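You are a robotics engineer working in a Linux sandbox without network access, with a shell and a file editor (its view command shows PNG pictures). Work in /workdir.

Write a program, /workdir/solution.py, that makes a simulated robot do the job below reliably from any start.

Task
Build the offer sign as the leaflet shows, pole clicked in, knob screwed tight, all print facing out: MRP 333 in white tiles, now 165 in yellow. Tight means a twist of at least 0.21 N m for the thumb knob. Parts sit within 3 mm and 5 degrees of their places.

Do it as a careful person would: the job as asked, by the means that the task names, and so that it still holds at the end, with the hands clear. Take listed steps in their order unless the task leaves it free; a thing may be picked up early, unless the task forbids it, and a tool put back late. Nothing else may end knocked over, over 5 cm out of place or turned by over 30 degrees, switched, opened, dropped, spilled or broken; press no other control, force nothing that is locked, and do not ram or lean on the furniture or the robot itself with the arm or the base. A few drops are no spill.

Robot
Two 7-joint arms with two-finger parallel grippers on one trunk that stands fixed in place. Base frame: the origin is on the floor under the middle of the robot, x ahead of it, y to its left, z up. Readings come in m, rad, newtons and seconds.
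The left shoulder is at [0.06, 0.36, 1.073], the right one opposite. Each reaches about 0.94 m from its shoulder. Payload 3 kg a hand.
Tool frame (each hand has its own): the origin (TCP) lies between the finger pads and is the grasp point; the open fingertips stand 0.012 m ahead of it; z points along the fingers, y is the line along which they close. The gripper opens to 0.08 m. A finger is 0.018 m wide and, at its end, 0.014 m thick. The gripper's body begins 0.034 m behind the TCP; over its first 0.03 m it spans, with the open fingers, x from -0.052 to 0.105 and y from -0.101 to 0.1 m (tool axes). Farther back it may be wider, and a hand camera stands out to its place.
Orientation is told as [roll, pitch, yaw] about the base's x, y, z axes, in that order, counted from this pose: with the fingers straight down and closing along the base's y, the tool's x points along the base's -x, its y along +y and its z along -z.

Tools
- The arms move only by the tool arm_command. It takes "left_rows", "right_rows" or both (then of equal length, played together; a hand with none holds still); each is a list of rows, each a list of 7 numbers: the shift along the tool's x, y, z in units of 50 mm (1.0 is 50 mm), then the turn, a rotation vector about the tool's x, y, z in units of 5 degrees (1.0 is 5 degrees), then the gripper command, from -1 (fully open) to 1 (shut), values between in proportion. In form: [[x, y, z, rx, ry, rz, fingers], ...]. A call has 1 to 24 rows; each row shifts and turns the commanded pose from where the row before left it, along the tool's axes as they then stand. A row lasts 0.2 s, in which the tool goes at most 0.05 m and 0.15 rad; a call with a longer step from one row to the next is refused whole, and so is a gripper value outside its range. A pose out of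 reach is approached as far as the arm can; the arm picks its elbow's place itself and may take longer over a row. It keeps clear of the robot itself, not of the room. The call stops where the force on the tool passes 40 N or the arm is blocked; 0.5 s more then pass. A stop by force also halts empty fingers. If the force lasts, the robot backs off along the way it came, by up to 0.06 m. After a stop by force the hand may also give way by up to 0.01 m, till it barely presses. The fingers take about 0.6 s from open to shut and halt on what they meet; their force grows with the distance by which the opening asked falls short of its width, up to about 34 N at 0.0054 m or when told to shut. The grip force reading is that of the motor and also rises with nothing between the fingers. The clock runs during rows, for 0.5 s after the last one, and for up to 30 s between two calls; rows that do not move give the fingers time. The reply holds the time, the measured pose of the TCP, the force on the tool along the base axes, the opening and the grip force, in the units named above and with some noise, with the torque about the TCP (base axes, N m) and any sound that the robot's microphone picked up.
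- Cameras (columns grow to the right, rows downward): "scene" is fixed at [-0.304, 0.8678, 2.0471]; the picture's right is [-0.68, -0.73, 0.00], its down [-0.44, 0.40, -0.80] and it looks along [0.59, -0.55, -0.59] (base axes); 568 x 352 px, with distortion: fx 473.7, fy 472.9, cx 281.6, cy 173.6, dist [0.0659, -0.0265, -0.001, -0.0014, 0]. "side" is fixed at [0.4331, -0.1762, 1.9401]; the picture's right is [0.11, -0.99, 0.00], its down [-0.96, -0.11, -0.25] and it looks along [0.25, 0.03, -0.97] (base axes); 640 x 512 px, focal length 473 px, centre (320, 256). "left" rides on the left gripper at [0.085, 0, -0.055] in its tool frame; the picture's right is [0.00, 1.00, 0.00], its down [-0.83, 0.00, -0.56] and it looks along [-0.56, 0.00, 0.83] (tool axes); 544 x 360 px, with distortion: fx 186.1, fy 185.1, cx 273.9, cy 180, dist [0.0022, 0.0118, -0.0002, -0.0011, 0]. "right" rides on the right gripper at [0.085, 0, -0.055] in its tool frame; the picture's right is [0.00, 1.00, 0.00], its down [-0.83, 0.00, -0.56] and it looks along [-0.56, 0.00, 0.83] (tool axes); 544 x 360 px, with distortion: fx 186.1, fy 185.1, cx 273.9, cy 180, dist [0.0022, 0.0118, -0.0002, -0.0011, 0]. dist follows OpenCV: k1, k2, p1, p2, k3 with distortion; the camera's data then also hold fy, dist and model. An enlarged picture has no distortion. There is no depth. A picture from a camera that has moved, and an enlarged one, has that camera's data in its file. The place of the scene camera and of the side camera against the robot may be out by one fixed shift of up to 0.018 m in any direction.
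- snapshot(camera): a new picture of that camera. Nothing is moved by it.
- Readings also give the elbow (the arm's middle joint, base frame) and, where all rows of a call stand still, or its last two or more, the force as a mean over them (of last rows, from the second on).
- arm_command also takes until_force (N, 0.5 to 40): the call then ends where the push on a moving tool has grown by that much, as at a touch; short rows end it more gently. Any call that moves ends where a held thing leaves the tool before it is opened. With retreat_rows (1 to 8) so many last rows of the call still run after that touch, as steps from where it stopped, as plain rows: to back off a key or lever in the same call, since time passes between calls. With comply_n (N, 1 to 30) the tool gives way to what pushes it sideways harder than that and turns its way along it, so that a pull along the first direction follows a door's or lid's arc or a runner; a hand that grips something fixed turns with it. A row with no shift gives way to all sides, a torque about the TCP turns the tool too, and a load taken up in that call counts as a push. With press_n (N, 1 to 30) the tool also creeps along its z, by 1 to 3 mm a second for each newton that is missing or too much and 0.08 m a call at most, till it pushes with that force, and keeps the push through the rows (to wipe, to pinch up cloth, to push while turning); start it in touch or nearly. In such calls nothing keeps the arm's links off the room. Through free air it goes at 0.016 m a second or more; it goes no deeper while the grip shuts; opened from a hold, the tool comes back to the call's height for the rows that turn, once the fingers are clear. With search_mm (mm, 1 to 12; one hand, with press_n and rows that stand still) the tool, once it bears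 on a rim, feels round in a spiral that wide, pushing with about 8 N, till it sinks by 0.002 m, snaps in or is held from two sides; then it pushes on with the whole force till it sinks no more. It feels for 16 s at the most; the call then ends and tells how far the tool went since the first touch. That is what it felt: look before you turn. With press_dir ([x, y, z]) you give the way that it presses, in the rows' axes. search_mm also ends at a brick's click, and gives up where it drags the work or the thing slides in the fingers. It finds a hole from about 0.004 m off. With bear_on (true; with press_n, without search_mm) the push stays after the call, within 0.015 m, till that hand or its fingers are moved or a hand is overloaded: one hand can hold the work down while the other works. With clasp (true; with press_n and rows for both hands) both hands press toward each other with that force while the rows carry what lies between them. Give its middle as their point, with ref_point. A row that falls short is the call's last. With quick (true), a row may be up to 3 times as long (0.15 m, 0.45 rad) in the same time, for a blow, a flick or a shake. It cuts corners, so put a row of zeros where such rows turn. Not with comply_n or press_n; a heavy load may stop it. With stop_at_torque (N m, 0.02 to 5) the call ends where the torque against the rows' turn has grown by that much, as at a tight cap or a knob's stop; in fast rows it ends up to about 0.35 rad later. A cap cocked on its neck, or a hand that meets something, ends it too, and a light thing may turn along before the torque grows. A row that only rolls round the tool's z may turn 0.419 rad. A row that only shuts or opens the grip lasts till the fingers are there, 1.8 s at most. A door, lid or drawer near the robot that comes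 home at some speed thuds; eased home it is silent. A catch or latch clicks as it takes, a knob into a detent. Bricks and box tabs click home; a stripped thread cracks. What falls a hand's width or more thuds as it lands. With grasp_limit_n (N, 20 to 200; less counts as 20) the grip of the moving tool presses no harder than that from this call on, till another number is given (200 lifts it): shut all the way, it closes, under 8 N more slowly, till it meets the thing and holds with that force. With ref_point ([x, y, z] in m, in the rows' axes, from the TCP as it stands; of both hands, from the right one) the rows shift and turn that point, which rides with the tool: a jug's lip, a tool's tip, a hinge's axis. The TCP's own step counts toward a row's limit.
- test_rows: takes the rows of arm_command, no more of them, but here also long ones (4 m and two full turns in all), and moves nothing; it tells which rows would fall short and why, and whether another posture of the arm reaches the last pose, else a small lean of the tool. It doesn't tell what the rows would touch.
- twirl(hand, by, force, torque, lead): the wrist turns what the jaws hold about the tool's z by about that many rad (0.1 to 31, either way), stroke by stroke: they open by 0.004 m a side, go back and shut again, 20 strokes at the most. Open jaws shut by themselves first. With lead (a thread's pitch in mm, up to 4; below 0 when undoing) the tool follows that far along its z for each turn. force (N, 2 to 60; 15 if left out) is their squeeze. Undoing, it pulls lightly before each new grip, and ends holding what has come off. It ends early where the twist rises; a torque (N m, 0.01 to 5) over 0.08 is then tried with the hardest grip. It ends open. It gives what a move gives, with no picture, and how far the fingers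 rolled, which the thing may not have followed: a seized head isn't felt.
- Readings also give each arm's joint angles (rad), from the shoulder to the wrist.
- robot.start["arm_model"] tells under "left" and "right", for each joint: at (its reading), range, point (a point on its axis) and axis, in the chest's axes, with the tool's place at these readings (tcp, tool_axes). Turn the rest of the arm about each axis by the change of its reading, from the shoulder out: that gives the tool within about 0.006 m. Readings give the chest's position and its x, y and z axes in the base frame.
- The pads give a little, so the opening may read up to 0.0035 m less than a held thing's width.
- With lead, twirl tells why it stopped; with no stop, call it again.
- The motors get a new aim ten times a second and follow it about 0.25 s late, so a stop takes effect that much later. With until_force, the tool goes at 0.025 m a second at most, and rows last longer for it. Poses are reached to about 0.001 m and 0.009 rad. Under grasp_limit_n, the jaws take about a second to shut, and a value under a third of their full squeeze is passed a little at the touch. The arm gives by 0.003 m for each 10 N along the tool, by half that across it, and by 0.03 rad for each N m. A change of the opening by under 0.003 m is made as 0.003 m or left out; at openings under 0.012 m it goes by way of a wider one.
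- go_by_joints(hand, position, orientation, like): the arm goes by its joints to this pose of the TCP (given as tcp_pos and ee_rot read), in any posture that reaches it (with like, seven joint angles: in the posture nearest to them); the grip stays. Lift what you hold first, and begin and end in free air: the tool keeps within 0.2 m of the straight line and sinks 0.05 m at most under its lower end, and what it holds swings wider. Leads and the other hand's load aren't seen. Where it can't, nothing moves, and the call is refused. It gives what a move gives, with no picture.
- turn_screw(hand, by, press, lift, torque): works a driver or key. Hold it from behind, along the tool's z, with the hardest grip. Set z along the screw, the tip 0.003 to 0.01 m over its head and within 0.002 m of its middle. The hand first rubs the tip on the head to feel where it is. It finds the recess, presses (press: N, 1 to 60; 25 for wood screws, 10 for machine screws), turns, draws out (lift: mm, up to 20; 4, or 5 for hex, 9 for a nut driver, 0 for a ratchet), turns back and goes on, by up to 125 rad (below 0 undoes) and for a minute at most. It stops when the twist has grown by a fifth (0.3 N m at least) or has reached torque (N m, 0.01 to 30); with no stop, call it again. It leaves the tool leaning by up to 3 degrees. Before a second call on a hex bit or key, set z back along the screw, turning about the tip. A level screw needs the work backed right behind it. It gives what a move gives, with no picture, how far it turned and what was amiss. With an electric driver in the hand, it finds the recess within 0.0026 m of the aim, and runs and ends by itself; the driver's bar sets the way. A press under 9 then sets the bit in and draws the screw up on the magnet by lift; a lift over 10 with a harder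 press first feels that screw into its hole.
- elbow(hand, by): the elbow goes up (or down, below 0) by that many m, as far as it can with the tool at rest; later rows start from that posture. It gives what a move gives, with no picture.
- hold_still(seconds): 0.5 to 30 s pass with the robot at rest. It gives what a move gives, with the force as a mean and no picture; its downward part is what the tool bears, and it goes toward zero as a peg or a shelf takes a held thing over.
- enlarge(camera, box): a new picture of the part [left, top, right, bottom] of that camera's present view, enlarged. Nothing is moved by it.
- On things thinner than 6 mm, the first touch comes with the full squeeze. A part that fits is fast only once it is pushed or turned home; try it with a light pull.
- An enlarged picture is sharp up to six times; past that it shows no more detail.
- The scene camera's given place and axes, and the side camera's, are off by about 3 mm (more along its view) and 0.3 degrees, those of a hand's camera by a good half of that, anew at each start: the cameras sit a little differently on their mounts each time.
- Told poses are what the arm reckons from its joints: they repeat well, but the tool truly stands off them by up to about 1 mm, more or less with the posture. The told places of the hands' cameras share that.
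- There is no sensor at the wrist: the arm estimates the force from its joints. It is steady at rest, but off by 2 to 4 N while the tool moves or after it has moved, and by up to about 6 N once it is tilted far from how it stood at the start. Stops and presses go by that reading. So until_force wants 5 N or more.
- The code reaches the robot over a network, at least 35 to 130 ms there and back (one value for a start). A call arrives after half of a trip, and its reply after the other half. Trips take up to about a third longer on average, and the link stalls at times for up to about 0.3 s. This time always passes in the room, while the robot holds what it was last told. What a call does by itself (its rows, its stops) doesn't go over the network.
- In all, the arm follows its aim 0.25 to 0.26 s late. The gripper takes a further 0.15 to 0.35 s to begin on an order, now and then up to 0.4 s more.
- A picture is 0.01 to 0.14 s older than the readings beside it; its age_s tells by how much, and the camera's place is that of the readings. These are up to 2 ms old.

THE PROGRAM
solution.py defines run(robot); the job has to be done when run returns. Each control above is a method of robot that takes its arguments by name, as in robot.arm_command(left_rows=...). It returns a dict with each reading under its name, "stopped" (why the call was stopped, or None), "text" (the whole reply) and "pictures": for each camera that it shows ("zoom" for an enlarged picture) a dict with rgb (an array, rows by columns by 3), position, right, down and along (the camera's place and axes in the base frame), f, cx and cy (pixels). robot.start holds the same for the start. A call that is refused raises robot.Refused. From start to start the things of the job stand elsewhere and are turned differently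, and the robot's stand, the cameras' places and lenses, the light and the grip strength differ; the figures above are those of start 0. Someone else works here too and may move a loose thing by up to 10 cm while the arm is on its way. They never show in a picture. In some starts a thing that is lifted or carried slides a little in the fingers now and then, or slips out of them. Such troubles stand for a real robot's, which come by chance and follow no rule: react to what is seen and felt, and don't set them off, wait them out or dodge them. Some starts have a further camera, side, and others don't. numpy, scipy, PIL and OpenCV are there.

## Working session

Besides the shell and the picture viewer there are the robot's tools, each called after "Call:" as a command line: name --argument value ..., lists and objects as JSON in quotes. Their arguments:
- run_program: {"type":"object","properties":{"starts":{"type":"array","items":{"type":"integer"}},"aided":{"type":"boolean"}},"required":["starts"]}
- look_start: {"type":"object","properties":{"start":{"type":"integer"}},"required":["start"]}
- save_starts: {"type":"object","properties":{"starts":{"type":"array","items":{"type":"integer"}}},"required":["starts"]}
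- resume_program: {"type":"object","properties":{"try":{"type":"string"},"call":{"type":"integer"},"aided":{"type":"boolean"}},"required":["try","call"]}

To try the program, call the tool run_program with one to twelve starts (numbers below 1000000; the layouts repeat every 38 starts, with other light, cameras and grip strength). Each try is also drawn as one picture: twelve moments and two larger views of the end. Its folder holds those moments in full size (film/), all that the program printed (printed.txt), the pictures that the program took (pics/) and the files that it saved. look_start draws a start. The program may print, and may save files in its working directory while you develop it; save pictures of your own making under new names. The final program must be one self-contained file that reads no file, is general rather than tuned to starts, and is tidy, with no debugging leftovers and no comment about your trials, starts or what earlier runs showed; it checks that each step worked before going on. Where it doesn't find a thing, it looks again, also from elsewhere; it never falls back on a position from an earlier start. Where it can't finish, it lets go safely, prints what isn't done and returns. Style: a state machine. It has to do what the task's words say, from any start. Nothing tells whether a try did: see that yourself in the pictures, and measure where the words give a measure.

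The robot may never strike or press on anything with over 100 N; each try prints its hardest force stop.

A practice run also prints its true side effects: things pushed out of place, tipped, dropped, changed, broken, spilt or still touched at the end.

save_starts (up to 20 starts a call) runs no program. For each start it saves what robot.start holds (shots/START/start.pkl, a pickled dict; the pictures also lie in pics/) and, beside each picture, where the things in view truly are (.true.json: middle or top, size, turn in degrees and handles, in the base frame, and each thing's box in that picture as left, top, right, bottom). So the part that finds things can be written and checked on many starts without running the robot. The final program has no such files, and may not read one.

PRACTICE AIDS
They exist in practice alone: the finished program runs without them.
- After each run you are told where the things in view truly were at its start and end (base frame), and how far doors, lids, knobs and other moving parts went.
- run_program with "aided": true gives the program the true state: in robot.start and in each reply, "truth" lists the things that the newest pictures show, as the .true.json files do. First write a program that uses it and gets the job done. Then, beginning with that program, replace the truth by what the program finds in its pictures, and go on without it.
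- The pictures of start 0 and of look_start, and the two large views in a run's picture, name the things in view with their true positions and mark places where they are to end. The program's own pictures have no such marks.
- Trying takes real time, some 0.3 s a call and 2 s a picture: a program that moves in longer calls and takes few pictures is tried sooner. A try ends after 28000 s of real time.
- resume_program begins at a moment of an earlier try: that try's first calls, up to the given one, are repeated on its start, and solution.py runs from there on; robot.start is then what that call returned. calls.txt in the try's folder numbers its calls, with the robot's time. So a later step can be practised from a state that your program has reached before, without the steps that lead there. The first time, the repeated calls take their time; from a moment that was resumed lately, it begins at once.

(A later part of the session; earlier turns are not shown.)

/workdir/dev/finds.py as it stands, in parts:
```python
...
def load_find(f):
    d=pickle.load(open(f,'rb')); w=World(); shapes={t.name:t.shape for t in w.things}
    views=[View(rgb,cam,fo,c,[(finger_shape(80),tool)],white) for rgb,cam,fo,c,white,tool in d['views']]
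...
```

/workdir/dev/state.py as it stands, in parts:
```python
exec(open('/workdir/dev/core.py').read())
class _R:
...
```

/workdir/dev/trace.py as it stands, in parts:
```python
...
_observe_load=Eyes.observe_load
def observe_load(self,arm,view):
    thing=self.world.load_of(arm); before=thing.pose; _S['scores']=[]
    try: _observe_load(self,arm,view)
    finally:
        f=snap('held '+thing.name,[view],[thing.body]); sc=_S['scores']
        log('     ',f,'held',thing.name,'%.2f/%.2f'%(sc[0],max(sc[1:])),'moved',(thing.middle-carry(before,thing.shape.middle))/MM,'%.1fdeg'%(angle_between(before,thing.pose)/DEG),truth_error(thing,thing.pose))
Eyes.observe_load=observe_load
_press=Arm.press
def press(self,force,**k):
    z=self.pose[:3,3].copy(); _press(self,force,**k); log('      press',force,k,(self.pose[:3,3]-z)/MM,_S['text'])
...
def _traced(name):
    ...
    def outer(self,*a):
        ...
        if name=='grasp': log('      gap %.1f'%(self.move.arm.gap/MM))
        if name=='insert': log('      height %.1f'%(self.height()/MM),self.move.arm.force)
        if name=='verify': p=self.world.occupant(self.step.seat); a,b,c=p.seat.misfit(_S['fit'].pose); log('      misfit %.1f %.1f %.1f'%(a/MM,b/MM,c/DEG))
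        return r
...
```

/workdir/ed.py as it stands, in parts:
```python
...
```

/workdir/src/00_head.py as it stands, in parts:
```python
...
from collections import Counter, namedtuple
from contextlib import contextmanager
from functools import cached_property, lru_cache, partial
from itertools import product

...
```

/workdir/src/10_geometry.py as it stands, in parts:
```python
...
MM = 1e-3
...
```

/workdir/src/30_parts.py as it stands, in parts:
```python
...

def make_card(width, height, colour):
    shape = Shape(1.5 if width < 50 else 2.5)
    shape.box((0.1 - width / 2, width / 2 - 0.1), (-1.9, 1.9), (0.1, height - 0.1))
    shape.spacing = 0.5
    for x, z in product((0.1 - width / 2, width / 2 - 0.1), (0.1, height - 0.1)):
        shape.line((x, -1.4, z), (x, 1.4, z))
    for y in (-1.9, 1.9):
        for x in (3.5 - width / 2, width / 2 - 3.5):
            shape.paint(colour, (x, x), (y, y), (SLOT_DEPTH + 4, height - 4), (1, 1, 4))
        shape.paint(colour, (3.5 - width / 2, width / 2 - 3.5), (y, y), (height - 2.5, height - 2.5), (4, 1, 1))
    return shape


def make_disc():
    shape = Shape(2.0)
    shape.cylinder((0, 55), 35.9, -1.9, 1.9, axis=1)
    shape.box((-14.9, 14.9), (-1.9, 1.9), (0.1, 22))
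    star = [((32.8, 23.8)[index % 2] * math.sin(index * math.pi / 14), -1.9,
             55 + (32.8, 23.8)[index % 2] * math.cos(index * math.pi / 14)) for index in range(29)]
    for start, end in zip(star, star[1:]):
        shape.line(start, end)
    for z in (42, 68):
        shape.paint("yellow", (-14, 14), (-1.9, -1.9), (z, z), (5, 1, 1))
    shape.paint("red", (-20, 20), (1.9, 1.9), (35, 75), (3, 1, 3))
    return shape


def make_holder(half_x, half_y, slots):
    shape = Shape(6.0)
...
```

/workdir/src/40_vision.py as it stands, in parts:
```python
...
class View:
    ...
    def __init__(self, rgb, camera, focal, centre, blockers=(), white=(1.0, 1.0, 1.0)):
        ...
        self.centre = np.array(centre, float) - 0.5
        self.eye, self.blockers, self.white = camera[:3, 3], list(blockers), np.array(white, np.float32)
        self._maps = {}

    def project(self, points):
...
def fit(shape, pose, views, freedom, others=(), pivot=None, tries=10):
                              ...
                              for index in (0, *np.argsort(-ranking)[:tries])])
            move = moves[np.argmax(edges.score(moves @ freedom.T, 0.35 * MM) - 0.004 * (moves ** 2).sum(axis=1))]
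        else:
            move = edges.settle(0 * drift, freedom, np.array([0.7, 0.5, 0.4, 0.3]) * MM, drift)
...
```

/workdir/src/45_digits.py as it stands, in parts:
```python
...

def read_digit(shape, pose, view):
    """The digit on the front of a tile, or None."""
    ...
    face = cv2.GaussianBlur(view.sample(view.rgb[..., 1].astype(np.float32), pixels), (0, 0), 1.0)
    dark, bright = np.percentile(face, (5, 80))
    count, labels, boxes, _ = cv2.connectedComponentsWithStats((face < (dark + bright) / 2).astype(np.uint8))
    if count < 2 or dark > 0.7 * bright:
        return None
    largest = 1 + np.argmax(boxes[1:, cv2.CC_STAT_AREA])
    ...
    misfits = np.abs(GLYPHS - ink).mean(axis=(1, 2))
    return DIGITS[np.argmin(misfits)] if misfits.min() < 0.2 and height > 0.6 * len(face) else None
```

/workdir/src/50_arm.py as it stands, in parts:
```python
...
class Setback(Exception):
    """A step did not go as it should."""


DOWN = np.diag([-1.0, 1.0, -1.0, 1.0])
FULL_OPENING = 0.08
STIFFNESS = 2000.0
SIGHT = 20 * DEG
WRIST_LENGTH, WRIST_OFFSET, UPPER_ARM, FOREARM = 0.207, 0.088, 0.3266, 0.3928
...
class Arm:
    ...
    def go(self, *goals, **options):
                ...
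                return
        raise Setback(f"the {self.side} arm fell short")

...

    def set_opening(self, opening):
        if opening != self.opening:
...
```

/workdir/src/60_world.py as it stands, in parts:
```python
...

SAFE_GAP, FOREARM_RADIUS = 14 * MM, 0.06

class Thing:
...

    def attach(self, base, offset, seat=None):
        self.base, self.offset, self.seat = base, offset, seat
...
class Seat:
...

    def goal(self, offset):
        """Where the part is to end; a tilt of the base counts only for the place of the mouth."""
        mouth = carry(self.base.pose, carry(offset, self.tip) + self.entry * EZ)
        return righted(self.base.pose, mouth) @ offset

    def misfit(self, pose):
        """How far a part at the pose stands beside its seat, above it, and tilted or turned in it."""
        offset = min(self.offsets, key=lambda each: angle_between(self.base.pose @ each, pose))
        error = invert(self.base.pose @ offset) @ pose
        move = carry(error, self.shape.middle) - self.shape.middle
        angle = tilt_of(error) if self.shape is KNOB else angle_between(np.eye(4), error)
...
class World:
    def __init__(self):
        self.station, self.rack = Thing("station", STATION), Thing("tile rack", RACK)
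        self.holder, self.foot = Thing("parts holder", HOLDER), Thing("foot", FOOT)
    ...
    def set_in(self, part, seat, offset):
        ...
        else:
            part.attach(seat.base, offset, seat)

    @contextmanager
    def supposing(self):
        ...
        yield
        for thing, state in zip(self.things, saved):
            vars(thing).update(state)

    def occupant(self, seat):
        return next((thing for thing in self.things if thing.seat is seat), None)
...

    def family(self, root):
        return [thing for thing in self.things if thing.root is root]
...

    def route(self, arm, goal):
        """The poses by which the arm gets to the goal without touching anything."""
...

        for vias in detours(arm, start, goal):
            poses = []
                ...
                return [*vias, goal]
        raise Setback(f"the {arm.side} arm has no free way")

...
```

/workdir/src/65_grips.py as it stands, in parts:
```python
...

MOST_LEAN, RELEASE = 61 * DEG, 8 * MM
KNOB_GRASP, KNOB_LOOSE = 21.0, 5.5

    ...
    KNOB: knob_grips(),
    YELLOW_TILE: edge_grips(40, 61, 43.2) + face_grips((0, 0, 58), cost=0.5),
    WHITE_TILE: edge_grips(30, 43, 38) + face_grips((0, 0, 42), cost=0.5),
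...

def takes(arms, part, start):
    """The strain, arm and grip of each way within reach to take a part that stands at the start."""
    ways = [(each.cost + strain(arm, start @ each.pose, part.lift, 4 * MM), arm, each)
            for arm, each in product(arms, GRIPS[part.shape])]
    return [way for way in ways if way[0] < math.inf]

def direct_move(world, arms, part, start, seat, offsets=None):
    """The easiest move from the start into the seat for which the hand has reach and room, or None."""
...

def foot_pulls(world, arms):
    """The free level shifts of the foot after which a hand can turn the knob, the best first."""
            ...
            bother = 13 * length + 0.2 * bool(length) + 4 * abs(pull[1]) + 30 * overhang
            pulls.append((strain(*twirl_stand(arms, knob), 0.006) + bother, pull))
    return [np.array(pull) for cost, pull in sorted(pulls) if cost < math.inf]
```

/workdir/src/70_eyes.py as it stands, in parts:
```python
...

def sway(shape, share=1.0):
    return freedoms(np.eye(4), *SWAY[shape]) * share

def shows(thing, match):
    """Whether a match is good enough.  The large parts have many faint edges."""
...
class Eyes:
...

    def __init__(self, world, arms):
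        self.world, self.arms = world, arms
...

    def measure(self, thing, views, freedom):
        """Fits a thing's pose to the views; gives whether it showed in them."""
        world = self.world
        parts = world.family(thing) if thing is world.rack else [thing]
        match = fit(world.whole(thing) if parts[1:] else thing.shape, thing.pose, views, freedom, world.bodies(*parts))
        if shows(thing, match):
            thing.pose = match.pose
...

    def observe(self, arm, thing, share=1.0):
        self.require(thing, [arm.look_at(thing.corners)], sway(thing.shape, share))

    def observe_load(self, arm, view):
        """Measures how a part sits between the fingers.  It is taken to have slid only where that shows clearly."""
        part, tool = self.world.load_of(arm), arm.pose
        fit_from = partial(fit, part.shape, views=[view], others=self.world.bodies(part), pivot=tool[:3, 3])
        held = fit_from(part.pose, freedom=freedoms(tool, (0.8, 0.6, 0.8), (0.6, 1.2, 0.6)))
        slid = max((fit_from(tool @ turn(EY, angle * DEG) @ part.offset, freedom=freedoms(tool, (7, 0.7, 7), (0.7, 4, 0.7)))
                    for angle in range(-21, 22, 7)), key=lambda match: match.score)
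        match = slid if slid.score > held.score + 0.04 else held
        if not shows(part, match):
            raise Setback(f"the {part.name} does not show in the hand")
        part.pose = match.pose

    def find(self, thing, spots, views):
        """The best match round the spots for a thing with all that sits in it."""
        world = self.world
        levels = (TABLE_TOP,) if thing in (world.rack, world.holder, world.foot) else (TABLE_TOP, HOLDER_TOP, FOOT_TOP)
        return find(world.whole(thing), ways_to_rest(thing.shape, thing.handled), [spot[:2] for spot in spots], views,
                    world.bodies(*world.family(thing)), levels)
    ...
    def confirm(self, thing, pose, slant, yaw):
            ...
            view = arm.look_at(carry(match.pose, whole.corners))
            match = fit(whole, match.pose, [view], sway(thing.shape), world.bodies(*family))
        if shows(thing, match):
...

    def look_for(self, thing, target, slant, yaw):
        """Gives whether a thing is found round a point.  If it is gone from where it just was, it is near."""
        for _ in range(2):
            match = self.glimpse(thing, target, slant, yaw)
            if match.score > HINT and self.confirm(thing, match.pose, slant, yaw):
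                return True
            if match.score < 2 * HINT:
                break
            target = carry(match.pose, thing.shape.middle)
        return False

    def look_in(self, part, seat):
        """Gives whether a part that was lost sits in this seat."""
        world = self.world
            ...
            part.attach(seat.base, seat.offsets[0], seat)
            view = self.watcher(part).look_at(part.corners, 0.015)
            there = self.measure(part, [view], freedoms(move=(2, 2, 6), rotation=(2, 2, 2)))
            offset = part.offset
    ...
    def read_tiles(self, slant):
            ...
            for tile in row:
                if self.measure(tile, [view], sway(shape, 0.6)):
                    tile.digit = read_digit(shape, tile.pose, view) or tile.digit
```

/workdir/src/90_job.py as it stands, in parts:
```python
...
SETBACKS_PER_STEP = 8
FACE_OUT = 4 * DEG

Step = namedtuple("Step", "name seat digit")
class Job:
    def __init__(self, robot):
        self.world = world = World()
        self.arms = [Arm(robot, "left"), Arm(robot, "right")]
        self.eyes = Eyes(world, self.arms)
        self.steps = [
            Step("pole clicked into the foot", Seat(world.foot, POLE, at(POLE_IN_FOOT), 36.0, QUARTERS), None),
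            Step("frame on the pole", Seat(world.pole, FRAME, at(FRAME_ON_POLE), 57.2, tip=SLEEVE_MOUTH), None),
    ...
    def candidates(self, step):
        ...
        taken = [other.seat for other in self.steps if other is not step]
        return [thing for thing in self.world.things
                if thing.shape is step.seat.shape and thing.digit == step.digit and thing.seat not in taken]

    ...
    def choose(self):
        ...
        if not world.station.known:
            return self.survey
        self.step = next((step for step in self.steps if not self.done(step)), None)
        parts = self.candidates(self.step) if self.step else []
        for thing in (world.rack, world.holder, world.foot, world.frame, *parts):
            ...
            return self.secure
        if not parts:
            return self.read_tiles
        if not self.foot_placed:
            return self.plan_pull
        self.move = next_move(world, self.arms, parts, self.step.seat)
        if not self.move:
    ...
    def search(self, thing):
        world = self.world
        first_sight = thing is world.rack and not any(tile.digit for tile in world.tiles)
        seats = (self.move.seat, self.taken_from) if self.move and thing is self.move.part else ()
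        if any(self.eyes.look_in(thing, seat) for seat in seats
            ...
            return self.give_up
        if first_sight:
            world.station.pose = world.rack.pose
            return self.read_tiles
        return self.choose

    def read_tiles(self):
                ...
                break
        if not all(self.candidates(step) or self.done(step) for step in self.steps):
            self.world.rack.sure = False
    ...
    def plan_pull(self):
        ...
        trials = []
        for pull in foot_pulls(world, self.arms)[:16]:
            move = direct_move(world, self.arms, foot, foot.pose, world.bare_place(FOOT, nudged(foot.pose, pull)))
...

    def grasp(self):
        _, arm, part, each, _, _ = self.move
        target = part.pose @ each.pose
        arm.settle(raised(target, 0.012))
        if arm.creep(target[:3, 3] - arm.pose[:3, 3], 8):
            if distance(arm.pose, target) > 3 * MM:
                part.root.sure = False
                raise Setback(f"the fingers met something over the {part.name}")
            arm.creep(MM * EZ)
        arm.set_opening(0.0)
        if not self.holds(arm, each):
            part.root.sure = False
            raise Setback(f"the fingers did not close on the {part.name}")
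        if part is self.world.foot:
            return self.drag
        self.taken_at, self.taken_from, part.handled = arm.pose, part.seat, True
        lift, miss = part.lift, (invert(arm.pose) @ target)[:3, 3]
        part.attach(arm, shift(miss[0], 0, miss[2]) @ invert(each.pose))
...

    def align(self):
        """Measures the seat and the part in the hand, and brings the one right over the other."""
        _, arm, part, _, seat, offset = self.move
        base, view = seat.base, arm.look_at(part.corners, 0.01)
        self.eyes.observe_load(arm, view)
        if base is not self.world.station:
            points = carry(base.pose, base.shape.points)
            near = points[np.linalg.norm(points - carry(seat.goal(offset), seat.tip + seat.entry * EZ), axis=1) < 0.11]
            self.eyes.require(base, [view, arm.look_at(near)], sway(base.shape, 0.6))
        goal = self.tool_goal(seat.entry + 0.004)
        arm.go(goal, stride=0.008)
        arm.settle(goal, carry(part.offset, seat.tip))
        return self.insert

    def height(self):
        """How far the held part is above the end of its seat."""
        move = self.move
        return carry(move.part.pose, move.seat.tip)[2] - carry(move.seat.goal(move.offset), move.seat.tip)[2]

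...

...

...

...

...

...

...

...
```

```bash
cd /workdir && cp -r src src_029
cat > /tmp/e.py <<'EOF'
import sys; sys.path.insert(0,'/workdir')
from ed import *
f='src/30_parts.py'
block(f,'def make_card(','def make_holder(','''def make_card(width, height, colour):
    shape = Shape(1.5 if width < 50 else 2.5)
    half = width / 2 - 0.1
    shape.box((-half, half), (-1.9, 1.9), (0.1, height - 0.1))
    shape.spacing = 0.5
    for x, z in product((-half, half), (0.1, height - 0.1)):
        shape.line((x, -1.4, z), (x, 1.4, z))
    for y in (-1.6, 1.6):
        shape.paint(colour, (3.5 - half, half - 3.5), (y, y), (SLOT_DEPTH + 4, height - 4), (2, 1, 4))
        shape.paint(colour, (3.5 - half, half - 3.5), (y, y), (height - 2.5, height - 2.5), (4, 1, 1))
    shape.paint(colour, (3.5 - half, half - 3.5), (0, 0), (height - 0.3, height - 0.3), (4, 1, 1))
    return shape


def make_disc():
    shape = Shape(2.0)
    shape.cylinder((0, 55), 35.9, -2, 2, axis=1)
    shape.spacing = 1.0
    shape.box((-14.9, 14.9), (-1.9, 1.9), (0.1, 22))
    shape.paint("yellow", (-14, 14), (-1.7, -1.7), (42, 68), (5, 1, 2))
    shape.paint("red", (-20, 20), (1.7, 1.7), (35, 75), (3, 1, 3))
    for angle in np.arange(-120, 121, 30) * DEG:
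        x, z = 35.4 * math.sin(angle), 55 + 35.4 * math.cos(angle)
        shape.paint("red", (x, x), (0, 0), (z, z), (1, 1, 1))
    return shape


''')
f='src/40_vision.py'
sub(f,'''            move = moves[np.argmax(edges.score(moves @ freedom.T, 0.35 * MM) - 0.004 * (moves ** 2).sum(axis=1))]
''','''            steps = moves @ freedom.T
            shifts = steps[:, :3] + np.cross(steps[:, 3:], carry(pose, shape.middle) - edges.pivot)
            scores = edges.score(steps, 0.35 * MM) * (0.7 + 0.3 * colour_share(shape, pose, views, others, shifts))
            move = moves[np.argmax(scores - 0.004 * (moves ** 2).sum(axis=1))]
''')
sub(f,'''        self.eye, self.blockers, self.white = camera[:3, 3], list(blockers), np.array(white, np.float32)
        self._maps = {}
''','''        self.blockers, self.white = list(blockers), np.array(white, np.float32)
        self._maps = {}

    @property
    def eye(self):
        return self.camera[:3, 3]
''')
f='src/45_digits.py'
sub(f,'''    dark, bright = np.percentile(face, (5, 80))
    count, labels, boxes, _ = cv2.connectedComponentsWithStats((face < (dark + bright) / 2).astype(np.uint8))
    if count < 2 or dark > 0.7 * bright:
''','''    face /= cv2.morphologyEx(face, cv2.MORPH_CLOSE, np.ones((5, 45))) + 1
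    dark = np.percentile(face, 5)
    count, labels, boxes, _ = cv2.connectedComponentsWithStats((face < (dark + 1) / 2).astype(np.uint8))
    if count < 2 or dark > 0.7:
''')
EOF
python3 /tmp/e.py
cat > /tmp/t.py <<'EOF'
exec(open('/workdir/dev/state.py').read())
src=open('/workdir/src/45_digits.py').read().split('def read_digit')[1]
for kern in ('(5, 45)','(35, 35)','(9, 151)','(45, 45)'):
  exec('def rd'+src.replace('(5, 45)',kern).replace('return DIGITS[np.argmin(misfits)] if misfits.min() < 0.2 and height > 0.6 * len(face) else None','return "%s %.2f/%.2f"%(DIGITS[np.argmin(misfits)],*np.sort(misfits)[:2])'))
  print(kern)
  for run,call,ns in (('029_start1',27,(16,17,20,21,23,24)),('029_start37',19,(16,17)),('029_start0',19,(16,17)),('029_start2',19,(16,17))):
    try: job=job_at(run,call)
    except Exception as e: print(run,sorted(glob.glob(f'runs/{run}/state*'))[:4]); continue
    w=job.world
    for i,n in enumerate(ns):
        v=view_of(run,n,job.arms[0]); print('  ',[rd(t.shape,t.pose,v) for t in (w.tiles[:5],w.tiles[5:])[i%2]])
EOF
python3 /tmp/t.py
```

```text
(5, 45)
   ['3 0.10/0.25', '8 0.12/0.21', '3 0.09/0.25', '2 0.09/0.27', '3 0.09/0.25']
   ['5 0.29/0.36', '7 0.26/0.39', '1 0.05/0.29', '8 0.15/0.22', '6 0.17/0.22']
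   ['3 0.09/0.23', '8 0.12/0.19', '3 0.09/0.23', '2 0.10/0.26', '3 0.10/0.23']
   ['5 0.36/0.39', '7 0.24/0.38', '1 0.05/0.28', '8 0.14/0.21', '6 0.21/0.26']
   ['3 0.10/0.21', '8 0.12/0.18', '3 0.11/0.24', '2 0.09/0.27', '3 0.09/0.22']
   ['8 0.41/0.41', '7 0.26/0.39', '1 0.05/0.29', '8 0.14/0.21', '8 0.35/0.37']
   ['3 0.10/0.23', '8 0.13/0.19', '3 0.10/0.24', '2 0.10/0.29', '3 0.10/0.23']
   ['5 0.32/0.36', '7 0.25/0.39', '1 0.04/0.29', '8 0.13/0.21', '6 0.18/0.22']
   ['3 0.10/0.25', '8 0.13/0.19', '3 0.10/0.25', '2 0.10/0.26', '3 0.11/0.25']
   ['5 0.31/0.37', '7 0.25/0.39', '1 0.06/0.29', '8 0.15/0.23', '6 0.17/0.22']
   ['3 0.10/0.22', '8 0.11/0.18', '3 0.09/0.22', '2 0.10/0.28', '3 0.08/0.21']
   ['8 0.40/0.41', '7 0.24/0.38', '1 0.04/0.29', '8 0.12/0.21', '6 0.22/0.26']
(35, 35)
   ['3 0.10/0.25', '8 0.12/0.21', '3 0.10/0.25', '2 0.08/0.27', '3 0.10/0.25']
   ['5 0.08/0.19', '7 0.06/0.29', '1 0.05/0.29', '8 0.12/0.19', '6 0.11/0.18']
   ['3 0.10/0.23', '8 0.12/0.19', '3 0.09/0.23', '2 0.09/0.26', '3 0.10/0.23']
   ['5 0.07/0.18', '7 0.07/0.28', '1 0.05/0.28', '8 0.12/0.19', '6 0.11/0.18']
   ['3 0.10/0.21', '8 0.12/0.18', '3 0.11/0.24', '2 0.09/0.27', '3 0.09/0.22']
   ['5 0.09/0.17', '7 0.05/0.29', '1 0.05/0.29', '8 0.12/0.19', '6 0.10/0.17']
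   ['3 0.10/0.23', '8 0.12/0.18', '3 0.10/0.22', '2 0.10/0.28', '3 0.09/0.22']
   ['5 0.09/0.18', '7 0.05/0.29', '1 0.04/0.29', '8 0.11/0.18', '6 0.10/0.17']
   ['3 0.10/0.24', '8 0.12/0.19', '3 0.10/0.23', '2 0.09/0.26', '3 0.10/0.23']
   ['5 0.08/0.18', '7 0.06/0.29', '1 0.06/0.29', '8 0.12/0.19', '6 0.11/0.18']
   ['3 0.10/0.21', '8 0.11/0.18', '3 0.10/0.21', '2 0.10/0.27', '3 0.08/0.22']
   ['5 0.09/0.18', '7 0.05/0.28', '1 0.04/0.29', '8 0.11/0.17', '6 0.11/0.16']
(9, 151)
   ['3 0.10/0.25', '8 0.13/0.21', '3 0.09/0.24', '2 0.09/0.27', '3 0.09/0.25']
   ['5 0.07/0.19', '7 0.06/0.28', '1 0.05/0.28', '8 0.11/0.18', '6 0.11/0.17']
   ['3 0.09/0.22', '8 0.12/0.19', '3 0.09/0.23', '2 0.09/0.26', '3 0.10/0.23']
   ['5 0.08/0.18', '7 0.06/0.28', '1 0.04/0.28', '8 0.11/0.18', '6 0.11/0.17']
   ['3 0.10/0.21', '8 0.12/0.18', '3 0.11/0.24', '2 0.09/0.27', '3 0.09/0.21']
   ['5 0.09/0.17', '7 0.05/0.28', '1 0.06/0.29', '8 0.12/0.18', '6 0.10/0.17']
   ['3 0.11/0.23', '8 0.12/0.18', '3 0.09/0.22', '2 0.10/0.29', '3 0.10/0.22']
   ['5 0.09/0.18', '7 0.05/0.29', '1 0.05/0.29', '8 0.11/0.17', '6 0.10/0.17']
   ['3 0.10/0.24', '8 0.12/0.19', '3 0.10/0.24', '2 0.09/0.26', '3 0.11/0.23']
   ['5 0.08/0.18', '7 0.05/0.29', '1 0.05/0.28', '8 0.11/0.18', '6 0.10/0.17']
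   ['3 0.11/0.21', '8 0.11/0.18', '3 0.11/0.22', '2 0.10/0.28', '3 0.08/0.21']
   ['5 0.09/0.18', '7 0.05/0.28', '1 0.04/0.29', '8 0.10/0.17', '6 0.11/0.17']
(45, 45)
   ['3 0.10/0.25', '8 0.12/0.21', '3 0.10/0.25', '2 0.08/0.27', '3 0.10/0.25']
   ['5 0.08/0.18', '7 0.06/0.29', '1 0.05/0.28', '8 0.12/0.19', '6 0.11/0.18']
   ['3 0.10/0.23', '8 0.12/0.19', '3 0.09/0.23', '2 0.09/0.26', '3 0.09/0.23']
   ['5 0.07/0.18', '7 0.07/0.28', '1 0.05/0.28', '8 0.12/0.18', '6 0.11/0.18']
   ['3 0.10/0.21', '8 0.12/0.18', '3 0.11/0.23', '2 0.09/0.27', '3 0.09/0.22']
   ['5 0.09/0.17', '7 0.05/0.28', '1 0.04/0.29', '8 0.12/0.18', '6 0.10/0.18']
   ['3 0.10/0.22', '8 0.12/0.18', '3 0.09/0.22', '2 0.10/0.28', '3 0.09/0.22']
   ['5 0.09/0.18', '7 0.05/0.29', '1 0.04/0.29', '8 0.11/0.18', '6 0.10/0.17']
   ['3 0.09/0.24', '8 0.13/0.19', '3 0.10/0.23', '2 0.09/0.26', '3 0.10/0.23']
   ['5 0.08/0.18', '7 0.06/0.29', '1 0.05/0.29', '8 0.12/0.19', '6 0.11/0.18']
   ['3 0.11/0.21', '8 0.11/0.18', '3 0.09/0.21', '2 0.11/0.27', '3 0.08/0.21']
   ['5 0.09/0.18', '7 0.05/0.28', '1 0.04/0.29', '8 0.11/0.17', '6 0.11/0.17']
```

```bash
cd /workdir && cat > /tmp/e.py <<'EOF'
import sys; sys.path.insert(0,'/workdir')
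from ed import *
sub('src/45_digits.py','np.ones((5, 45))','np.ones((35, 35))')

f='src/50_arm.py'
sub(f,'''    """A step did not go as it should."""

''','''    """A step did not go as it should."""


class NoWay(Setback):
    """An arm cannot get to where it is wanted."""

''')
sub(f,'''        raise Setback(f"the {self.side} arm fell short")''','''        raise NoWay(f"the {self.side} arm fell short")''')
sub(f,'''    def set_opening(self, opening):''','''    def rise(self, height=0.028):
        self.go(self.within_reach(raised(self.aim, height), 0.003), stride=0.012)

    def set_opening(self, opening):''')

f='src/60_world.py'
sub(f,'SAFE_GAP, FOREARM_RADIUS = 14 * MM, 0.06','SAFE_GAP, ARM_GAP, FOREARM_RADIUS = 14 * MM, 45 * MM, 0.06')
sub(f,'''    def goal(self, offset):
        """Where the part is to end; a tilt of the base counts only for the place of the mouth."""
        mouth = carry(self.base.pose, carry(offset, self.tip) + self.entry * EZ)
        return righted(self.base.pose, mouth) @ offset

    def misfit(self, pose):
        """How far a part at the pose stands beside its seat, above it, and tilted or turned in it."""
        offset = min(self.offsets, key=lambda each: angle_between(self.base.pose @ each, pose))
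        error = invert(self.base.pose @ offset) @ pose
''','''    @property
    def mouth(self):
        return carry(self.base.pose, carry(self.offsets[0], self.tip) + self.entry * EZ)

    def goal(self, offset):
        """Where the part is to end; a tilt of the base counts only for the place of the mouth."""
        return righted(self.base.pose, self.mouth) @ offset

    def nearest(self, offset):
        return min(self.offsets, key=lambda each: angle_between(each, offset))

    def misfit(self, offset):
        """How far a part with this offset stands beside its seat, above it, and tilted or turned in it."""
        error = invert(self.nearest(offset)) @ offset
''')
sub(f,'''    def __init__(self):
        self.station,''','''    def __init__(self, arms):
        self.arms = arms
        self.station,''')
sub(f,'''            part.attach(seat.base, offset, seat)

''','''            part.attach(seat.base, seat.offsets[0] if part is self.pole else offset, seat)

    def true_up(self):
        """Takes each part to sit true in its seat.  The foot follows what was last seen of the frame on it."""
        if self.frame.root is self.foot:
            place = carry(self.frame.pose, np.array(KNOB_ON_FRAME) * MM)
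            self.foot.pose = standing((*place[:2], self.foot.pose[2, 3]), heading_of(self.frame.pose))
        for thing in self.things:
            if thing.seat:
                thing.offset = thing.seat.nearest(thing.offset)

''')
sub(f,'''    def family(self, root):''','''    def other(self, arm):
        return next(other for other in self.arms if other is not arm)

    def family(self, root):''')
block(f,'    def route(self, arm, goal):','        for vias in detours','''    def leeway(self, arm, pose, opening):
        """Like room, but the other arm counts too, and has to be given a wider berth."""
        other = self.other(arm)
        hands = self.arm_bodies(arm, pose, opening), self.arm_bodies(other, other.pose, other.gap)
        forearms = arm.forearm(pose), other.forearm(other.pose)
        apart = min(ARM_GAP, np.linalg.norm(forearms[0][:, None] - forearms[1], axis=2).min() - 2 * FOREARM_RADIUS)
        for hand, forearm in zip(hands, forearms[::-1]):
            for shape, place in hand:
                apart = shape.nearest(place, forearm, apart + FOREARM_RADIUS) - FOREARM_RADIUS
        return min(self.room(arm, pose, opening), clearance(*hands, apart) + SAFE_GAP - ARM_GAP)

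    def route(self, arm, goal):
        """The poses by which the arm gets to the goal without touching anything."""
        start, opening = arm.aim, max(arm.opening, arm.gap)
        ends = [(pose, self.leeway(arm, pose, opening) - 2 * MM) for pose in (start, goal)]
        least_spare = min(0.006, arm.spare_reach(start), arm.spare_reach(goal)) - MM

        def free(pose):
            need = min(SAFE_GAP - 2 * MM, *(room + 0.2 * distance(pose, end) for end, room in ends))
            return self.leeway(arm, pose, opening) >= need

''')
sub(f,'raise Setback(f"the {arm.side} arm has no free way")','raise NoWay(f"the {arm.side} arm has no free way")')

f='src/65_grips.py'
sub(f,'MOST_LEAN, RELEASE = 61 * DEG, 8 * MM\nKNOB_GRASP, KNOB_LOOSE = 21.0, 5.5','MOST_LEAN, RELEASE = 61 * DEG, 9 * MM\nKNOB_GRASP, KNOB_LOOSE = 21.0, 6.0')
sub(f,'edge_grips(40, 61, 43.2)','edge_grips(40, 61, 42.7)')
sub(f,'''def foot_pulls(''','''def pressing_stand(world, card):
    """An arm, and its pose with the shut fingertips on the top of a card."""
    top, stands = carry(card.pose, (0, 0, card.shape.corners[:, 2].max())), []
    for arm, each in product(world.arms, GRIPS[card.shape]):
        pose = card.pose @ each.pose
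        tips = carry(pose, finger_shape(0).corners)
        pose = nudged(pose, top - tips[tips[:, 2] < tips[:, 2].min() + 0.3 * MM].mean(axis=0))
        stands.append((strain(arm, pose, 0.02, 4 * MM) + distance(arm.pose, pose) + angle_between(arm.pose, pose), arm, pose))
    for cost, arm, pose in sorted(stands, key=lambda stand: stand[0]):
        if cost < math.inf and roomy(world, arm, card, pose, 0.0):
            return arm, pose
    raise NoWay(f"no hand can press the {card.name} home")


def foot_pulls(''')
s=open('/workdir/'+f).read()
s=s.replace('world, arms, ','world, ').replace('(world, arms)','(world)').replace('def takes(arms, part','def takes(world, part').replace('takes(arms, part','takes(world, part').replace('product(arms, GRIPS','product(world.arms, GRIPS').replace('twirl_stand(arms, knob), 0.006','twirl_stand(world.arms, knob), 0.006')
open('/workdir/'+f,'w').write(s)

f='src/70_eyes.py'
block(f,'def sway(shape, share=1.0):','def shows(','')
block(f,'    def __init__(self, world, arms):','    def measure(','''    def __init__(self, world):
        self.world, self.arms = world, world.arms

    def park(self, arm):
        if distance(arm.pose, arm.rest) > 0.02:
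            arm.go(*self.world.route(arm, arm.rest))

    def travel(self, arm, goal):
        """Takes an arm to a pose, with the other one out of the way."""
        self.park(self.world.other(arm))
        arm.go(*self.world.route(arm, goal))

    def stands(self, arms, points, span, slant, yaw, floor, blockers):
        """Arms and poses from which a camera shows the points, with the hand above the floor; the best first."""
        world, stands = self.world, []
        target = (points.min(axis=0) + points.max(axis=0)) / 2
        for arm, extra, more_slant, more_yaw in product(arms, (0, 0.06, 0.12), (0, -12, 12, 24), (0, 25, -25, 50, -50)):
            pose = arm.viewpoint(target, span + extra, (slant + more_slant) * DEG, (yaw + more_yaw) * DEG)
            if arm.reaches(pose, 0.015) and world.lowest(arm, pose) > floor:
                eye = arm.camera(pose)[:3, 3]
                covered = np.any([shape.hides(place, eye, points) for shape, place in blockers], axis=0).mean()
                cost = (2 * covered + 4 * extra + abs(more_slant) / 100 + abs(more_yaw) / 200
                        + 0.4 * distance(arm.pose, pose) + 0.5 * bool(world.load_of(arm)))
                stands.append((cost, arm, pose))
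        return [stand[1:] for stand in sorted(stands, key=lambda stand: stand[0])]

    def stand_over(self, points, span, slant=32, yaw=0, floor=0.0, hidden=()):
        """Brings a camera to where it shows the points well.  Gives its arm."""
        world = self.world
        for arm, pose in self.stands(self.arms, points, span, slant, yaw, floor, world.bodies(*hidden)):
            if world.room(arm, pose, max(arm.gap, arm.opening)) > SAFE_GAP - MM:
                self.travel(arm, pose)
                return arm
        raise NoWay("no camera can be brought there")

    def view_of(self, thing):
        """A view of a thing from close by, and of a card's face.  If need be, a camera is brought there."""
        def shows_well(arm):
            sight = carry(invert(thing.pose), arm.camera()[:3, 3]) - thing.shape.middle
            edge_on = thing.shape in CARDS and abs(unit(sight)[1]) < 0.35
            return np.linalg.norm(sight) < 0.4 and arm.faces(thing.corners) and not edge_on

        near = sorted(filter(shows_well, self.arms), key=lambda arm: distance(arm.camera(), thing.pose))
        arm = near[0] if near else self.stand_over(thing.corners, 0.14 + thing.shape.size, 45, hidden=[thing])
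        return self.look_past(arm, thing.corners, 0.02)

    def look_past(self, arm, points, margin):
        """A view of the points, in which the other hand may stand."""
        view, other = arm.look_at(points, margin), self.world.other(arm)
        view.blockers += [(finger_shape(round(other.gap / MM)), other.pose), (HAND, other.pose)]
        return view

    def side_view(self, holder, seat):
        """The other camera's view of a held part over its seat, set right by the seat's base; or None.

        A part can slide only between the pads, so the view is taken along the line on which the fingers close."""
        world = self.world
        arm, part, base = world.other(holder), world.load_of(holder), seat.base
        across = holder.pose[:3, 1] * np.sign(holder.pose[:3, 1] @ (1, -arm.handedness, 0))
        yaw = float(np.clip(math.atan2(across[1], across[0]) / DEG, -65, 65))
        points = np.vstack([carry(part.pose, part.shape.points), seat.mouth + 0.015 * np.vstack([np.eye(3), -np.eye(3)])])
        points = points[np.linalg.norm(points - seat.mouth, axis=1) < (0.2 if part is world.pole else 0.08)]
        blockers = world.bodies(part) + world.arm_bodies(holder, holder.pose, holder.gap, part)
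        stands = [pose for _, pose in self.stands([arm], points[thinned(np.arange(len(points)), 40)], 0.27, 60, yaw, 0, blockers)]
        for pose in islice((pose for pose in stands if world.leeway(arm, pose, arm.gap) > SAFE_GAP - MM), 3):
            with suppress(NoWay):
                arm.go(*world.route(arm, pose))
                view = self.look_past(arm, points, 0.02)
                freedom = np.hstack([freedoms(view.camera, (4, 4, 0.5)), freedoms(rotation=(0.5, 0.5, 0.7))])
                match = self.match(base, [view], freedom, seat.mouth)
                if shows(base, match):
                    view.camera = nudged(view.camera, seat.mouth - carry(match.pose @ invert(base.pose), seat.mouth))
                    return view
        return None

    def sway(self, thing, share=1.0):
        move, rotation = SWAY[thing.shape]
        if thing is self.world.frame and self.world.knob.fast:
            move, rotation = (4, 4, 1.5), (0.5, 0.5, 2)
        return freedoms(np.eye(4), move, rotation) * share

    def match(self, thing, views, freedom, pivot=None):
        world = self.world
        parts = world.family(thing) if thing is world.rack else [thing]
        return fit(world.whole(thing) if parts[1:] else thing.shape, thing.pose, views, freedom, world.bodies(*parts), pivot)

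''')
block(f,'''        world = self.world
        parts = world.family(thing) if thing is world.rack else [thing]
        match = fit(''','        if shows(thing, match):','''        match = self.match(thing, views, freedom)
''')
block(f,'    def observe(self, arm, thing','    def find(','''    def observe(self, arm, thing, share=1.0):
        freedom = self.sway(thing, share)
        if thing.shape in CARDS and abs(arm.pose[:3, 1] @ thing.pose[:3, 1]) > 0.7:
            freedom = freedoms(thing.pose, (0.8, 3, 0.6), (1, 0.4, 1.5)) * share
        self.require(thing, [arm.look_at(thing.corners)], freedom)

    def observe_load(self, arm, views):
        """Measures how a part sits between the fingers.  It is taken to have slid only where that shows clearly."""
        part, tool = self.world.load_of(arm), arm.pose
        fit_from = partial(fit, part.shape, views=views, others=self.world.bodies(part), pivot=tool[:3, 3])
        play = 2.5 if views[1:] else 0.8
        held = fit_from(part.pose, freedom=freedoms(tool, (play, 0.6, play), (0.6, 1.2, 0.6)))
        slid = max((fit_from(tool @ turn(EY, angle * DEG) @ part.offset, freedom=freedoms(tool, (7, 0.7, 7), (0.7, 4, 0.7)))
                    for angle in range(-21, 22, 7)), key=lambda match: match.score)
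        match = slid if slid.score > held.score + 0.04 else held
        if not shows(part, match):
            raise Setback(f"the {part.name} does not show in the hand")
        part.pose = match.pose

''')
sub(f,'match = fit(whole, match.pose, [view], sway(thing.shape), world.bodies(*family))','match = fit(whole, match.pose, [view], self.sway(thing), world.bodies(*family))')
block(f,'    def look_for(self','    def look_in(','''    def look_for(self, thing, target, slant, yaw):
        """Gives whether a thing is found round a point.  If it is gone from where it just was, it is near."""
        with suppress(NoWay):
            for _ in range(2):
                match = self.glimpse(thing, target, slant, yaw)
                if match.score > HINT and self.confirm(thing, match.pose, slant, yaw):
                    return True
                if match.score < 2 * HINT:
                    break
                target = carry(match.pose, thing.shape.middle)
        return False

''')
sub(f,'''            view = self.watcher(part).look_at(part.corners, 0.015)
            there = self.measure(part, [view], freedoms''','''            there = self.measure(part, [self.view_of(part)], freedoms''')
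sub(f,'''        yield
        for thing, state in zip(self.things, saved):
            vars(thing).update(state)
''','') if False else None
sub('src/60_world.py','''        yield
        for thing, state in zip(self.things, saved):
            vars(thing).update(state)
''','''        try:
            yield
        finally:
            for thing, state in zip(self.things, saved):
                vars(thing).update(state)
''')
sub(f,'''                if self.measure(tile, [view], sway(shape, 0.6)):
                    tile.digit = read_digit(shape, tile.pose, view) or tile.digit''','''                match = self.match(tile, [view], self.sway(tile, 0.6))
                if shows(tile, match):
                    tile.digit = read_digit(shape, match.pose, view) or tile.digit''')
sub('src/00_head.py','from contextlib import contextmanager','from contextlib import contextmanager, suppress')
sub('src/00_head.py','from itertools import product','from itertools import islice, product')

f='src/90_job.py'
sub(f,'''        self.world = world = World()
        self.arms = [Arm(robot, "left"), Arm(robot, "right")]
        self.eyes = Eyes(world, self.arms)
''','''        self.arms = [Arm(robot, "left"), Arm(robot, "right")]
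        self.world = world = World(self.arms)
        self.eyes = Eyes(world)
''')
s=open('/workdir/'+f).read().replace('world, self.arms, ','world, ').replace('foot_pulls(world, self.arms)','foot_pulls(world)').replace('self.world, self.arms, [part]','self.world, [part]')
s=s.replace('arm.go(arm.within_reach(raised(arm.aim, 0.028), 0.003), stride=0.012)','arm.rise()')
open('/workdir/'+f,'w').write(s)
sub(f,'''            return self.survey
        self.step =''','''            return self.survey
        world.true_up()
        self.step =''')
sub(f,'''        if not parts:
            return self.read_tiles
''','''        if not all(self.candidates(step) for step in self.steps):
            return self.read_tiles
''')
sub(f,'''        first_sight = thing is world.rack and not any(tile.digit for tile in world.tiles)
''','')
sub(f,'''        if first_sight:
            world.station.pose = world.rack.pose
            return self.read_tiles
''','')
sub(f,'if not all(self.candidates(step) or self.done(step) for step in self.steps):','if not all(self.candidates(step) for step in self.steps):')
sub(f,'''        return [thing for thing in self.world.things
                if thing.shape is step.seat.shape and thing.digit == step.digit and thing.seat not in taken]''','''        return [thing for thing in self.world.things
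                if thing.shape is step.seat.shape and thing.digit == step.digit and thing.seat not in taken]''')
block(f,'    def grasp(self):','        arm.set_opening(0.0)','''    def grasp(self):
        """Lowers the fingers round the part and takes it.  In a narrow gap they try a little to each side."""
        _, arm, part, each, _, _ = self.move
        target = part.pose @ each.pose
        for aside in (0, 0.7, -0.7, 0) if each.opening - each.width < 6 * MM else (0,):
            start = target @ at((0, aside, 0))
            arm.settle(raised(start, 0.012))
            if not arm.creep((start - arm.pose)[2, 3] * EZ, 8):
                break
            if distance(arm.pose, start) < 3 * MM:
                arm.creep(MM * EZ)
                break
            arm.creep(6 * MM * EZ)
        else:
            part.root.sure = False
            raise Setback(f"the fingers met something over the {part.name}")
''')
block(f,'    def align(self):','    def height(self):','''    def align(self):
        """Measures the seat and the part in the hand, and brings the one right over the other."""
        _, arm, part, each, seat, _ = self.move
        base, views = seat.base, [arm.look_at(part.corners, 0.01)]
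        if base is not self.world.station:
            points = carry(base.pose, base.shape.points)
            near = points[np.linalg.norm(points - seat.mouth, axis=1) < 0.11]
            self.eyes.require(base, [*views, arm.look_at(near)], self.eyes.sway(base, 0.6))
            if not each.short or self.setbacks[self.step]:
                views += filter(None, [self.eyes.side_view(arm, seat)])
        self.eyes.observe_load(arm, views)
        goal = self.tool_goal(seat.entry + 0.004)
        arm.go(goal, stride=0.008)
        arm.settle(goal, carry(part.offset, seat.tip))
        return self.insert

''')
block(f,'    def insert(self):','    def click(self):','''    def insert(self):
        """Lowers the part into its seat.  The frame feels its way on if it lands on the rim."""
        _, arm, part, each, seat, _ = self.move
        end = KNOB_LOOSE * MM if seat.base is self.world.frame and part.shape is KNOB else each.short
        beyond = 0.0 if each.short else 4 * MM
        arm.creep((end - beyond - self.height()) * EZ, 7 if part.shape in (KNOB, *TILES) else 12, stride=0.0025)
        if self.height() > end + 3 * MM and part.shape is FRAME:
            arm.press(9, search_mm=4)
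            arm.ease()
        if self.height() > end + 3 * MM:
            raise Setback(f"the {part.name} did not go in")
        return self.click if seat.base is self.world.foot else self.release

''')
sub(f,'''        self.eyes.require(world.frame, [view, arm.look_at(world.frame.corners)], sway(FRAME, 0.6))''','''        self.eyes.require(world.frame, [view, arm.look_at(world.frame.corners)], self.eyes.sway(world.frame, 0.6))''')
block(f,'    def press_home(self):','    # Setbacks and the end','''    def press_home(self):
        """Pushes a card to the end of its slot with the shut fingertips."""
        arm, stand = pressing_stand(self.world, self.world.occupant(self.step.seat))
        self.eyes.travel(arm, arm.within_reach(raised(stand, 0.028), 0.003))
        arm.set_opening(0.0)
        arm.go(raised(stand, 0.014), stride=0.008)
        arm.creep(-0.018 * EZ, 12, stride=0.003)
        arm.rise()
        arm.set_opening(0.046)
        return self.verify

    def verify(self):
        """Looks whether the part sits home."""
        seat, eyes = self.step.seat, self.eyes
        part = self.world.occupant(seat)
        part.offset = seat.nearest(part.offset)
        view = eyes.view_of(part)
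        eyes.measure(seat.base, [view], eyes.sway(seat.base, 0.5))
        eyes.require(part, [view], freedoms(move=(1.5, 1.5, 3), rotation=(1.5, 1.5, 1)))
        aside, above, angle = seat.misfit(part.offset)
        if aside > 3.5 * MM or above > 2.5 * MM or angle > 4.5 * DEG:
            self.misfits[seat] += 1
            raise Setback(f"the {part.name} does not sit home")
        part.fast = True
        return self.choose

    def inspect(self):
        """Looks from the front whether all is still in the sign."""
        world, eyes = self.world, self.eyes
        sign = world.family(world.frame.root)
        arm = eyes.stand_over(np.vstack([thing.corners for thing in sign[2:]]), 0.24, 50, hidden=sign)
        eyes.observe(arm, world.frame)
        for step in self.steps[3:]:
            card = world.occupant(step.seat)
            card.fast = eyes.measure(card, [arm.look_at(card.corners, 0.015)], eyes.sway(card))
            if not card.fast:
                raise Setback(f"the {card.name} does not show in the sign")
        return self.finish

''')
sub(f,'FACE_OUT = 4 * DEG\n','')
EOF
python3 /tmp/e.py && cat dev/plan38.py dev/truthworld.py | head -70
```

```text
exec(open('/workdir/dev/core.py').read()); use('survey11')
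def job_of(s):
    P=true_poses(s); j=Job(FakeRobot(s)); w=j.world; w.station.pose=w.rack.pose=P['rack']; w.holder.pose=P['holder']@shift(0,0,.0005)
    w.foot.pose=P['sign foot']; w.frame.pose=P['sign frame']; k=P['thumb knob'][:3,3]
    w.knob.pose=shift(k[0],k[1],k[2])@shift(0,0,0)@ways_to_rest(KNOB)[1 if s in (14,31) else 0]
    for t,d in zip(w.tiles,'3832357186'): t.digit=d
    return j
def desc(p,start):
    z=(start@p.grip.pose)[:3,2]; return '%s%2.0f/%.1f%s'%(p.arm.side[0].upper(),math.degrees(math.acos(min(1,-z[2]))),p.cost,'e' if p.grip.short>.008 else ' ')
if __name__=='__main__':
  for s in map(int,sys.argv[1:]):
    t0=time.time(); j=job_of(s); w=j.world; arms=j.arms
    j.knob_sought=True; j.plan_pull(); d=j.pull; P=1; w.foot.pose=nudged(w.foot.pose,d)
    out=['%2d d%3.0f,%3.0f%s tw%s%.1f'%(s,-d[0]/MM,d[1]/MM,'' if P else '!',*[(a.side[0],c) for c,a,_ in [twirl_stand(arms,w.foot.pose@at((0,0,12+54.5+118.9)))]][0])]
    for st in j.steps:
        while not w.occupant(st.seat):
            m=next_move(w,arms,j.candidates(st),st.seat)
            if not m: out.append('--NONE--'); j.candidates(st)[0].attach(st.seat.base,st.seat.offsets[0],st.seat); break
            out.append(desc(m,m.part.pose)+('' if m.seat is st.seat else '>'))
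            if m.seat.base is w.station: m.part.attach(None,m.seat.goal(m.offset))
            else: m.part.attach(m.seat.base,m.offset,m.seat)
    print(' '.join(out),'%.0fs'%(time.time()-t0),flush=True)
import sys,pickle,json,glob; sys.path.insert(0,'/workdir')
exec(open('/workdir/dev/core.py').read())
exec(open('/workdir/dev/dbg.py').read())
def all_truth(s):
    T={}
    for f in glob.glob(f'/workdir/shots/{s}/**/*.true.json',recursive=True):
        d=json.load(open(f)); d=d if isinstance(d,list) else d.get('things',d)
        for t in d: T[(t['name'],str(t['centre']))]=t
    return list(T.values())
class FakeRobot:
    def __init__(s,n): s.start=pickle.load(open(f'/workdir/shots/{n}/start.pkl','rb'))
```

```bash
cd /workdir && cat > /tmp/e.py <<'EOF'
import sys; sys.path.insert(0,'/workdir')
from ed import *
f='src/70_eyes.py'
block(f,'        points = np.vstack([carry(part.pose, part.shape.points), seat.mouth','        for pose in islice(','''        points = np.vstack([part.edges_near(seat.mouth, 0.2 if part is world.pole else 0.08), base.edges_near(seat.mouth, 0.04)])
        blockers = world.bodies(part) + world.arm_bodies(holder, holder.pose, holder.gap)
        stands = [pose for _, pose in self.stands([arm], points, 0.27, 60, yaw, 0.0, blockers)]
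''')
sub('src/60_world.py','''    def attach(self, base''','''    def edges_near(self, point, reach):
        """A few points of those edges that are within reach of the point."""
        points = carry(self.pose, self.shape.points)
        return points[thinned(np.flatnonzero(np.linalg.norm(points - point, axis=1) < reach), 30)]

    def attach(self, base''')
f='src/90_job.py'
sub(f,'''            points = carry(base.pose, base.shape.points)
            near = points[np.linalg.norm(points - seat.mouth, axis=1) < 0.11]
            self.eyes.require(base, [*views, arm.look_at(near)], self.eyes.sway(base, 0.6))
''','''            self.eyes.require(base, [*views, arm.look_at(base.edges_near(seat.mouth, 0.11))], self.eyes.sway(base, 0.6))
''')
f='dev/trace.py'
block(f,'def observe_load(self,arm,view):','Eyes.observe_load=','''def observe_load(self,arm,views):
    thing=self.world.load_of(arm); before=thing.pose; _S['scores']=[]
    try: _observe_load(self,arm,views)
    finally:
        f=snap('held '+thing.name,views,[thing.body]); sc=_S['scores']
        log('     ',f,'held',thing.name,len(views),'%.2f/%.2f'%(sc[0],max(sc[1:])),'moved',(thing.middle-carry(before,thing.shape.middle))/MM,'%.1fdeg'%(angle_between(before,thing.pose)/DEG),truth_error(thing,thing.pose))
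_side=Eyes.side_view
def side_view(self,holder,seat):
    v=_side(self,holder,seat); a=self.world.other(holder)
    if v is None: log('      NO SIDE VIEW %.2f'%_S['fit'].score); return v
    f=snap('side '+seat.base.name,[v],[seat.base.body]); d=seat.mouth-v.eye
    log('     ',f,'side %.2f'%_S['fit'].score,'bias',(v.eye-a.camera()[:3,3])/MM,'span %.0f slant %.0f yaw %.0f'%(np.linalg.norm(d)/MM,math.degrees(math.acos(-unit(d)[2])),math.degrees(math.atan2(d[1],d[0])))); return v
Eyes.side_view=side_view
''')
sub(f,"a,b,c=p.seat.misfit(_S['fit'].pose)","a,b,c=p.seat.misfit(p.offset)")
sub(f,"if name=='insert': log('      height %.1f'%(self.height()/MM),self.move.arm.force)","if name=='insert': log('      height %.1f'%(self.height()/MM),self.move.arm.force)\n        if name=='read_tiles': log('      ',[t.digit for t in self.world.tiles])")
sub('dev/finds.py','w=World()','w=World([])')
sub('dev/plan38.py','next_move(w,arms,','next_move(w,')
sub('dev/plan38.py','''            if m.seat.base is w.station: m.part.attach(None,m.seat.goal(m.offset))
            else: m.part.attach(m.seat.base,m.offset,m.seat)''','            w.set_in(m.part,m.seat,m.offset)')
EOF
python3 /tmp/e.py && python3 build.py dev/trace.py && python3 -m pyflakes solution.py 2>/dev/null | head; nproc; for g in "0 1 2 3 4 5 6 7 8 9" "10 11 12 13 14 15 16 17 18 19" "20 21 22 23 24 25 26 27 28" "29 30 31 32 33 34 35 36 37"; do python3 dev/plan38.py $g > /tmp/p_${g:0:2}.txt 2>&1 & done; wait; cat /tmp/p_*.txt | sort -n | cut -c1-170
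```

```text
2241 lines
2
                                                                                                ^^^^^
                                                                                                ^^^^^
                                                                                                ^^^^^
    out=['%2d d%3.0f,%3.0f%s tw%s%.1f'%(s,-d[0]/MM,d[1]/MM,'' if P else '!',*[(a.side[0],c) for c,a,_ in [twirl_stand(arms,w.foot.pose@at((0,0,12+54.5+118.9)))]][0])]
    out=['%2d d%3.0f,%3.0f%s tw%s%.1f'%(s,-d[0]/MM,d[1]/MM,'' if P else '!',*[(a.side[0],c) for c,a,_ in [twirl_stand(arms,w.foot.pose@at((0,0,12+54.5+118.9)))]][0])]
    out=['%2d d%3.0f,%3.0f%s tw%s%.1f'%(s,-d[0]/MM,d[1]/MM,'' if P else '!',*[(a.side[0],c) for c,a,_ in [twirl_stand(arms,w.foot.pose@at((0,0,12+54.5+118.9)))]][0])]
  File "/workdir/dev/plan38.py", line 14, in <module>
  File "/workdir/dev/plan38.py", line 14, in <module>
  File "/workdir/dev/plan38.py", line 14, in <module>
Traceback (most recent call last):
Traceback (most recent call last):
Traceback (most recent call last):
ValueError: not enough values to unpack (expected 3, got 2)
ValueError: not enough values to unpack (expected 3, got 2)
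ValueError: not enough values to unpack (expected 3, got 2)bash: /tmp/p_${g:0:2}.txt: ambiguous redirect
```

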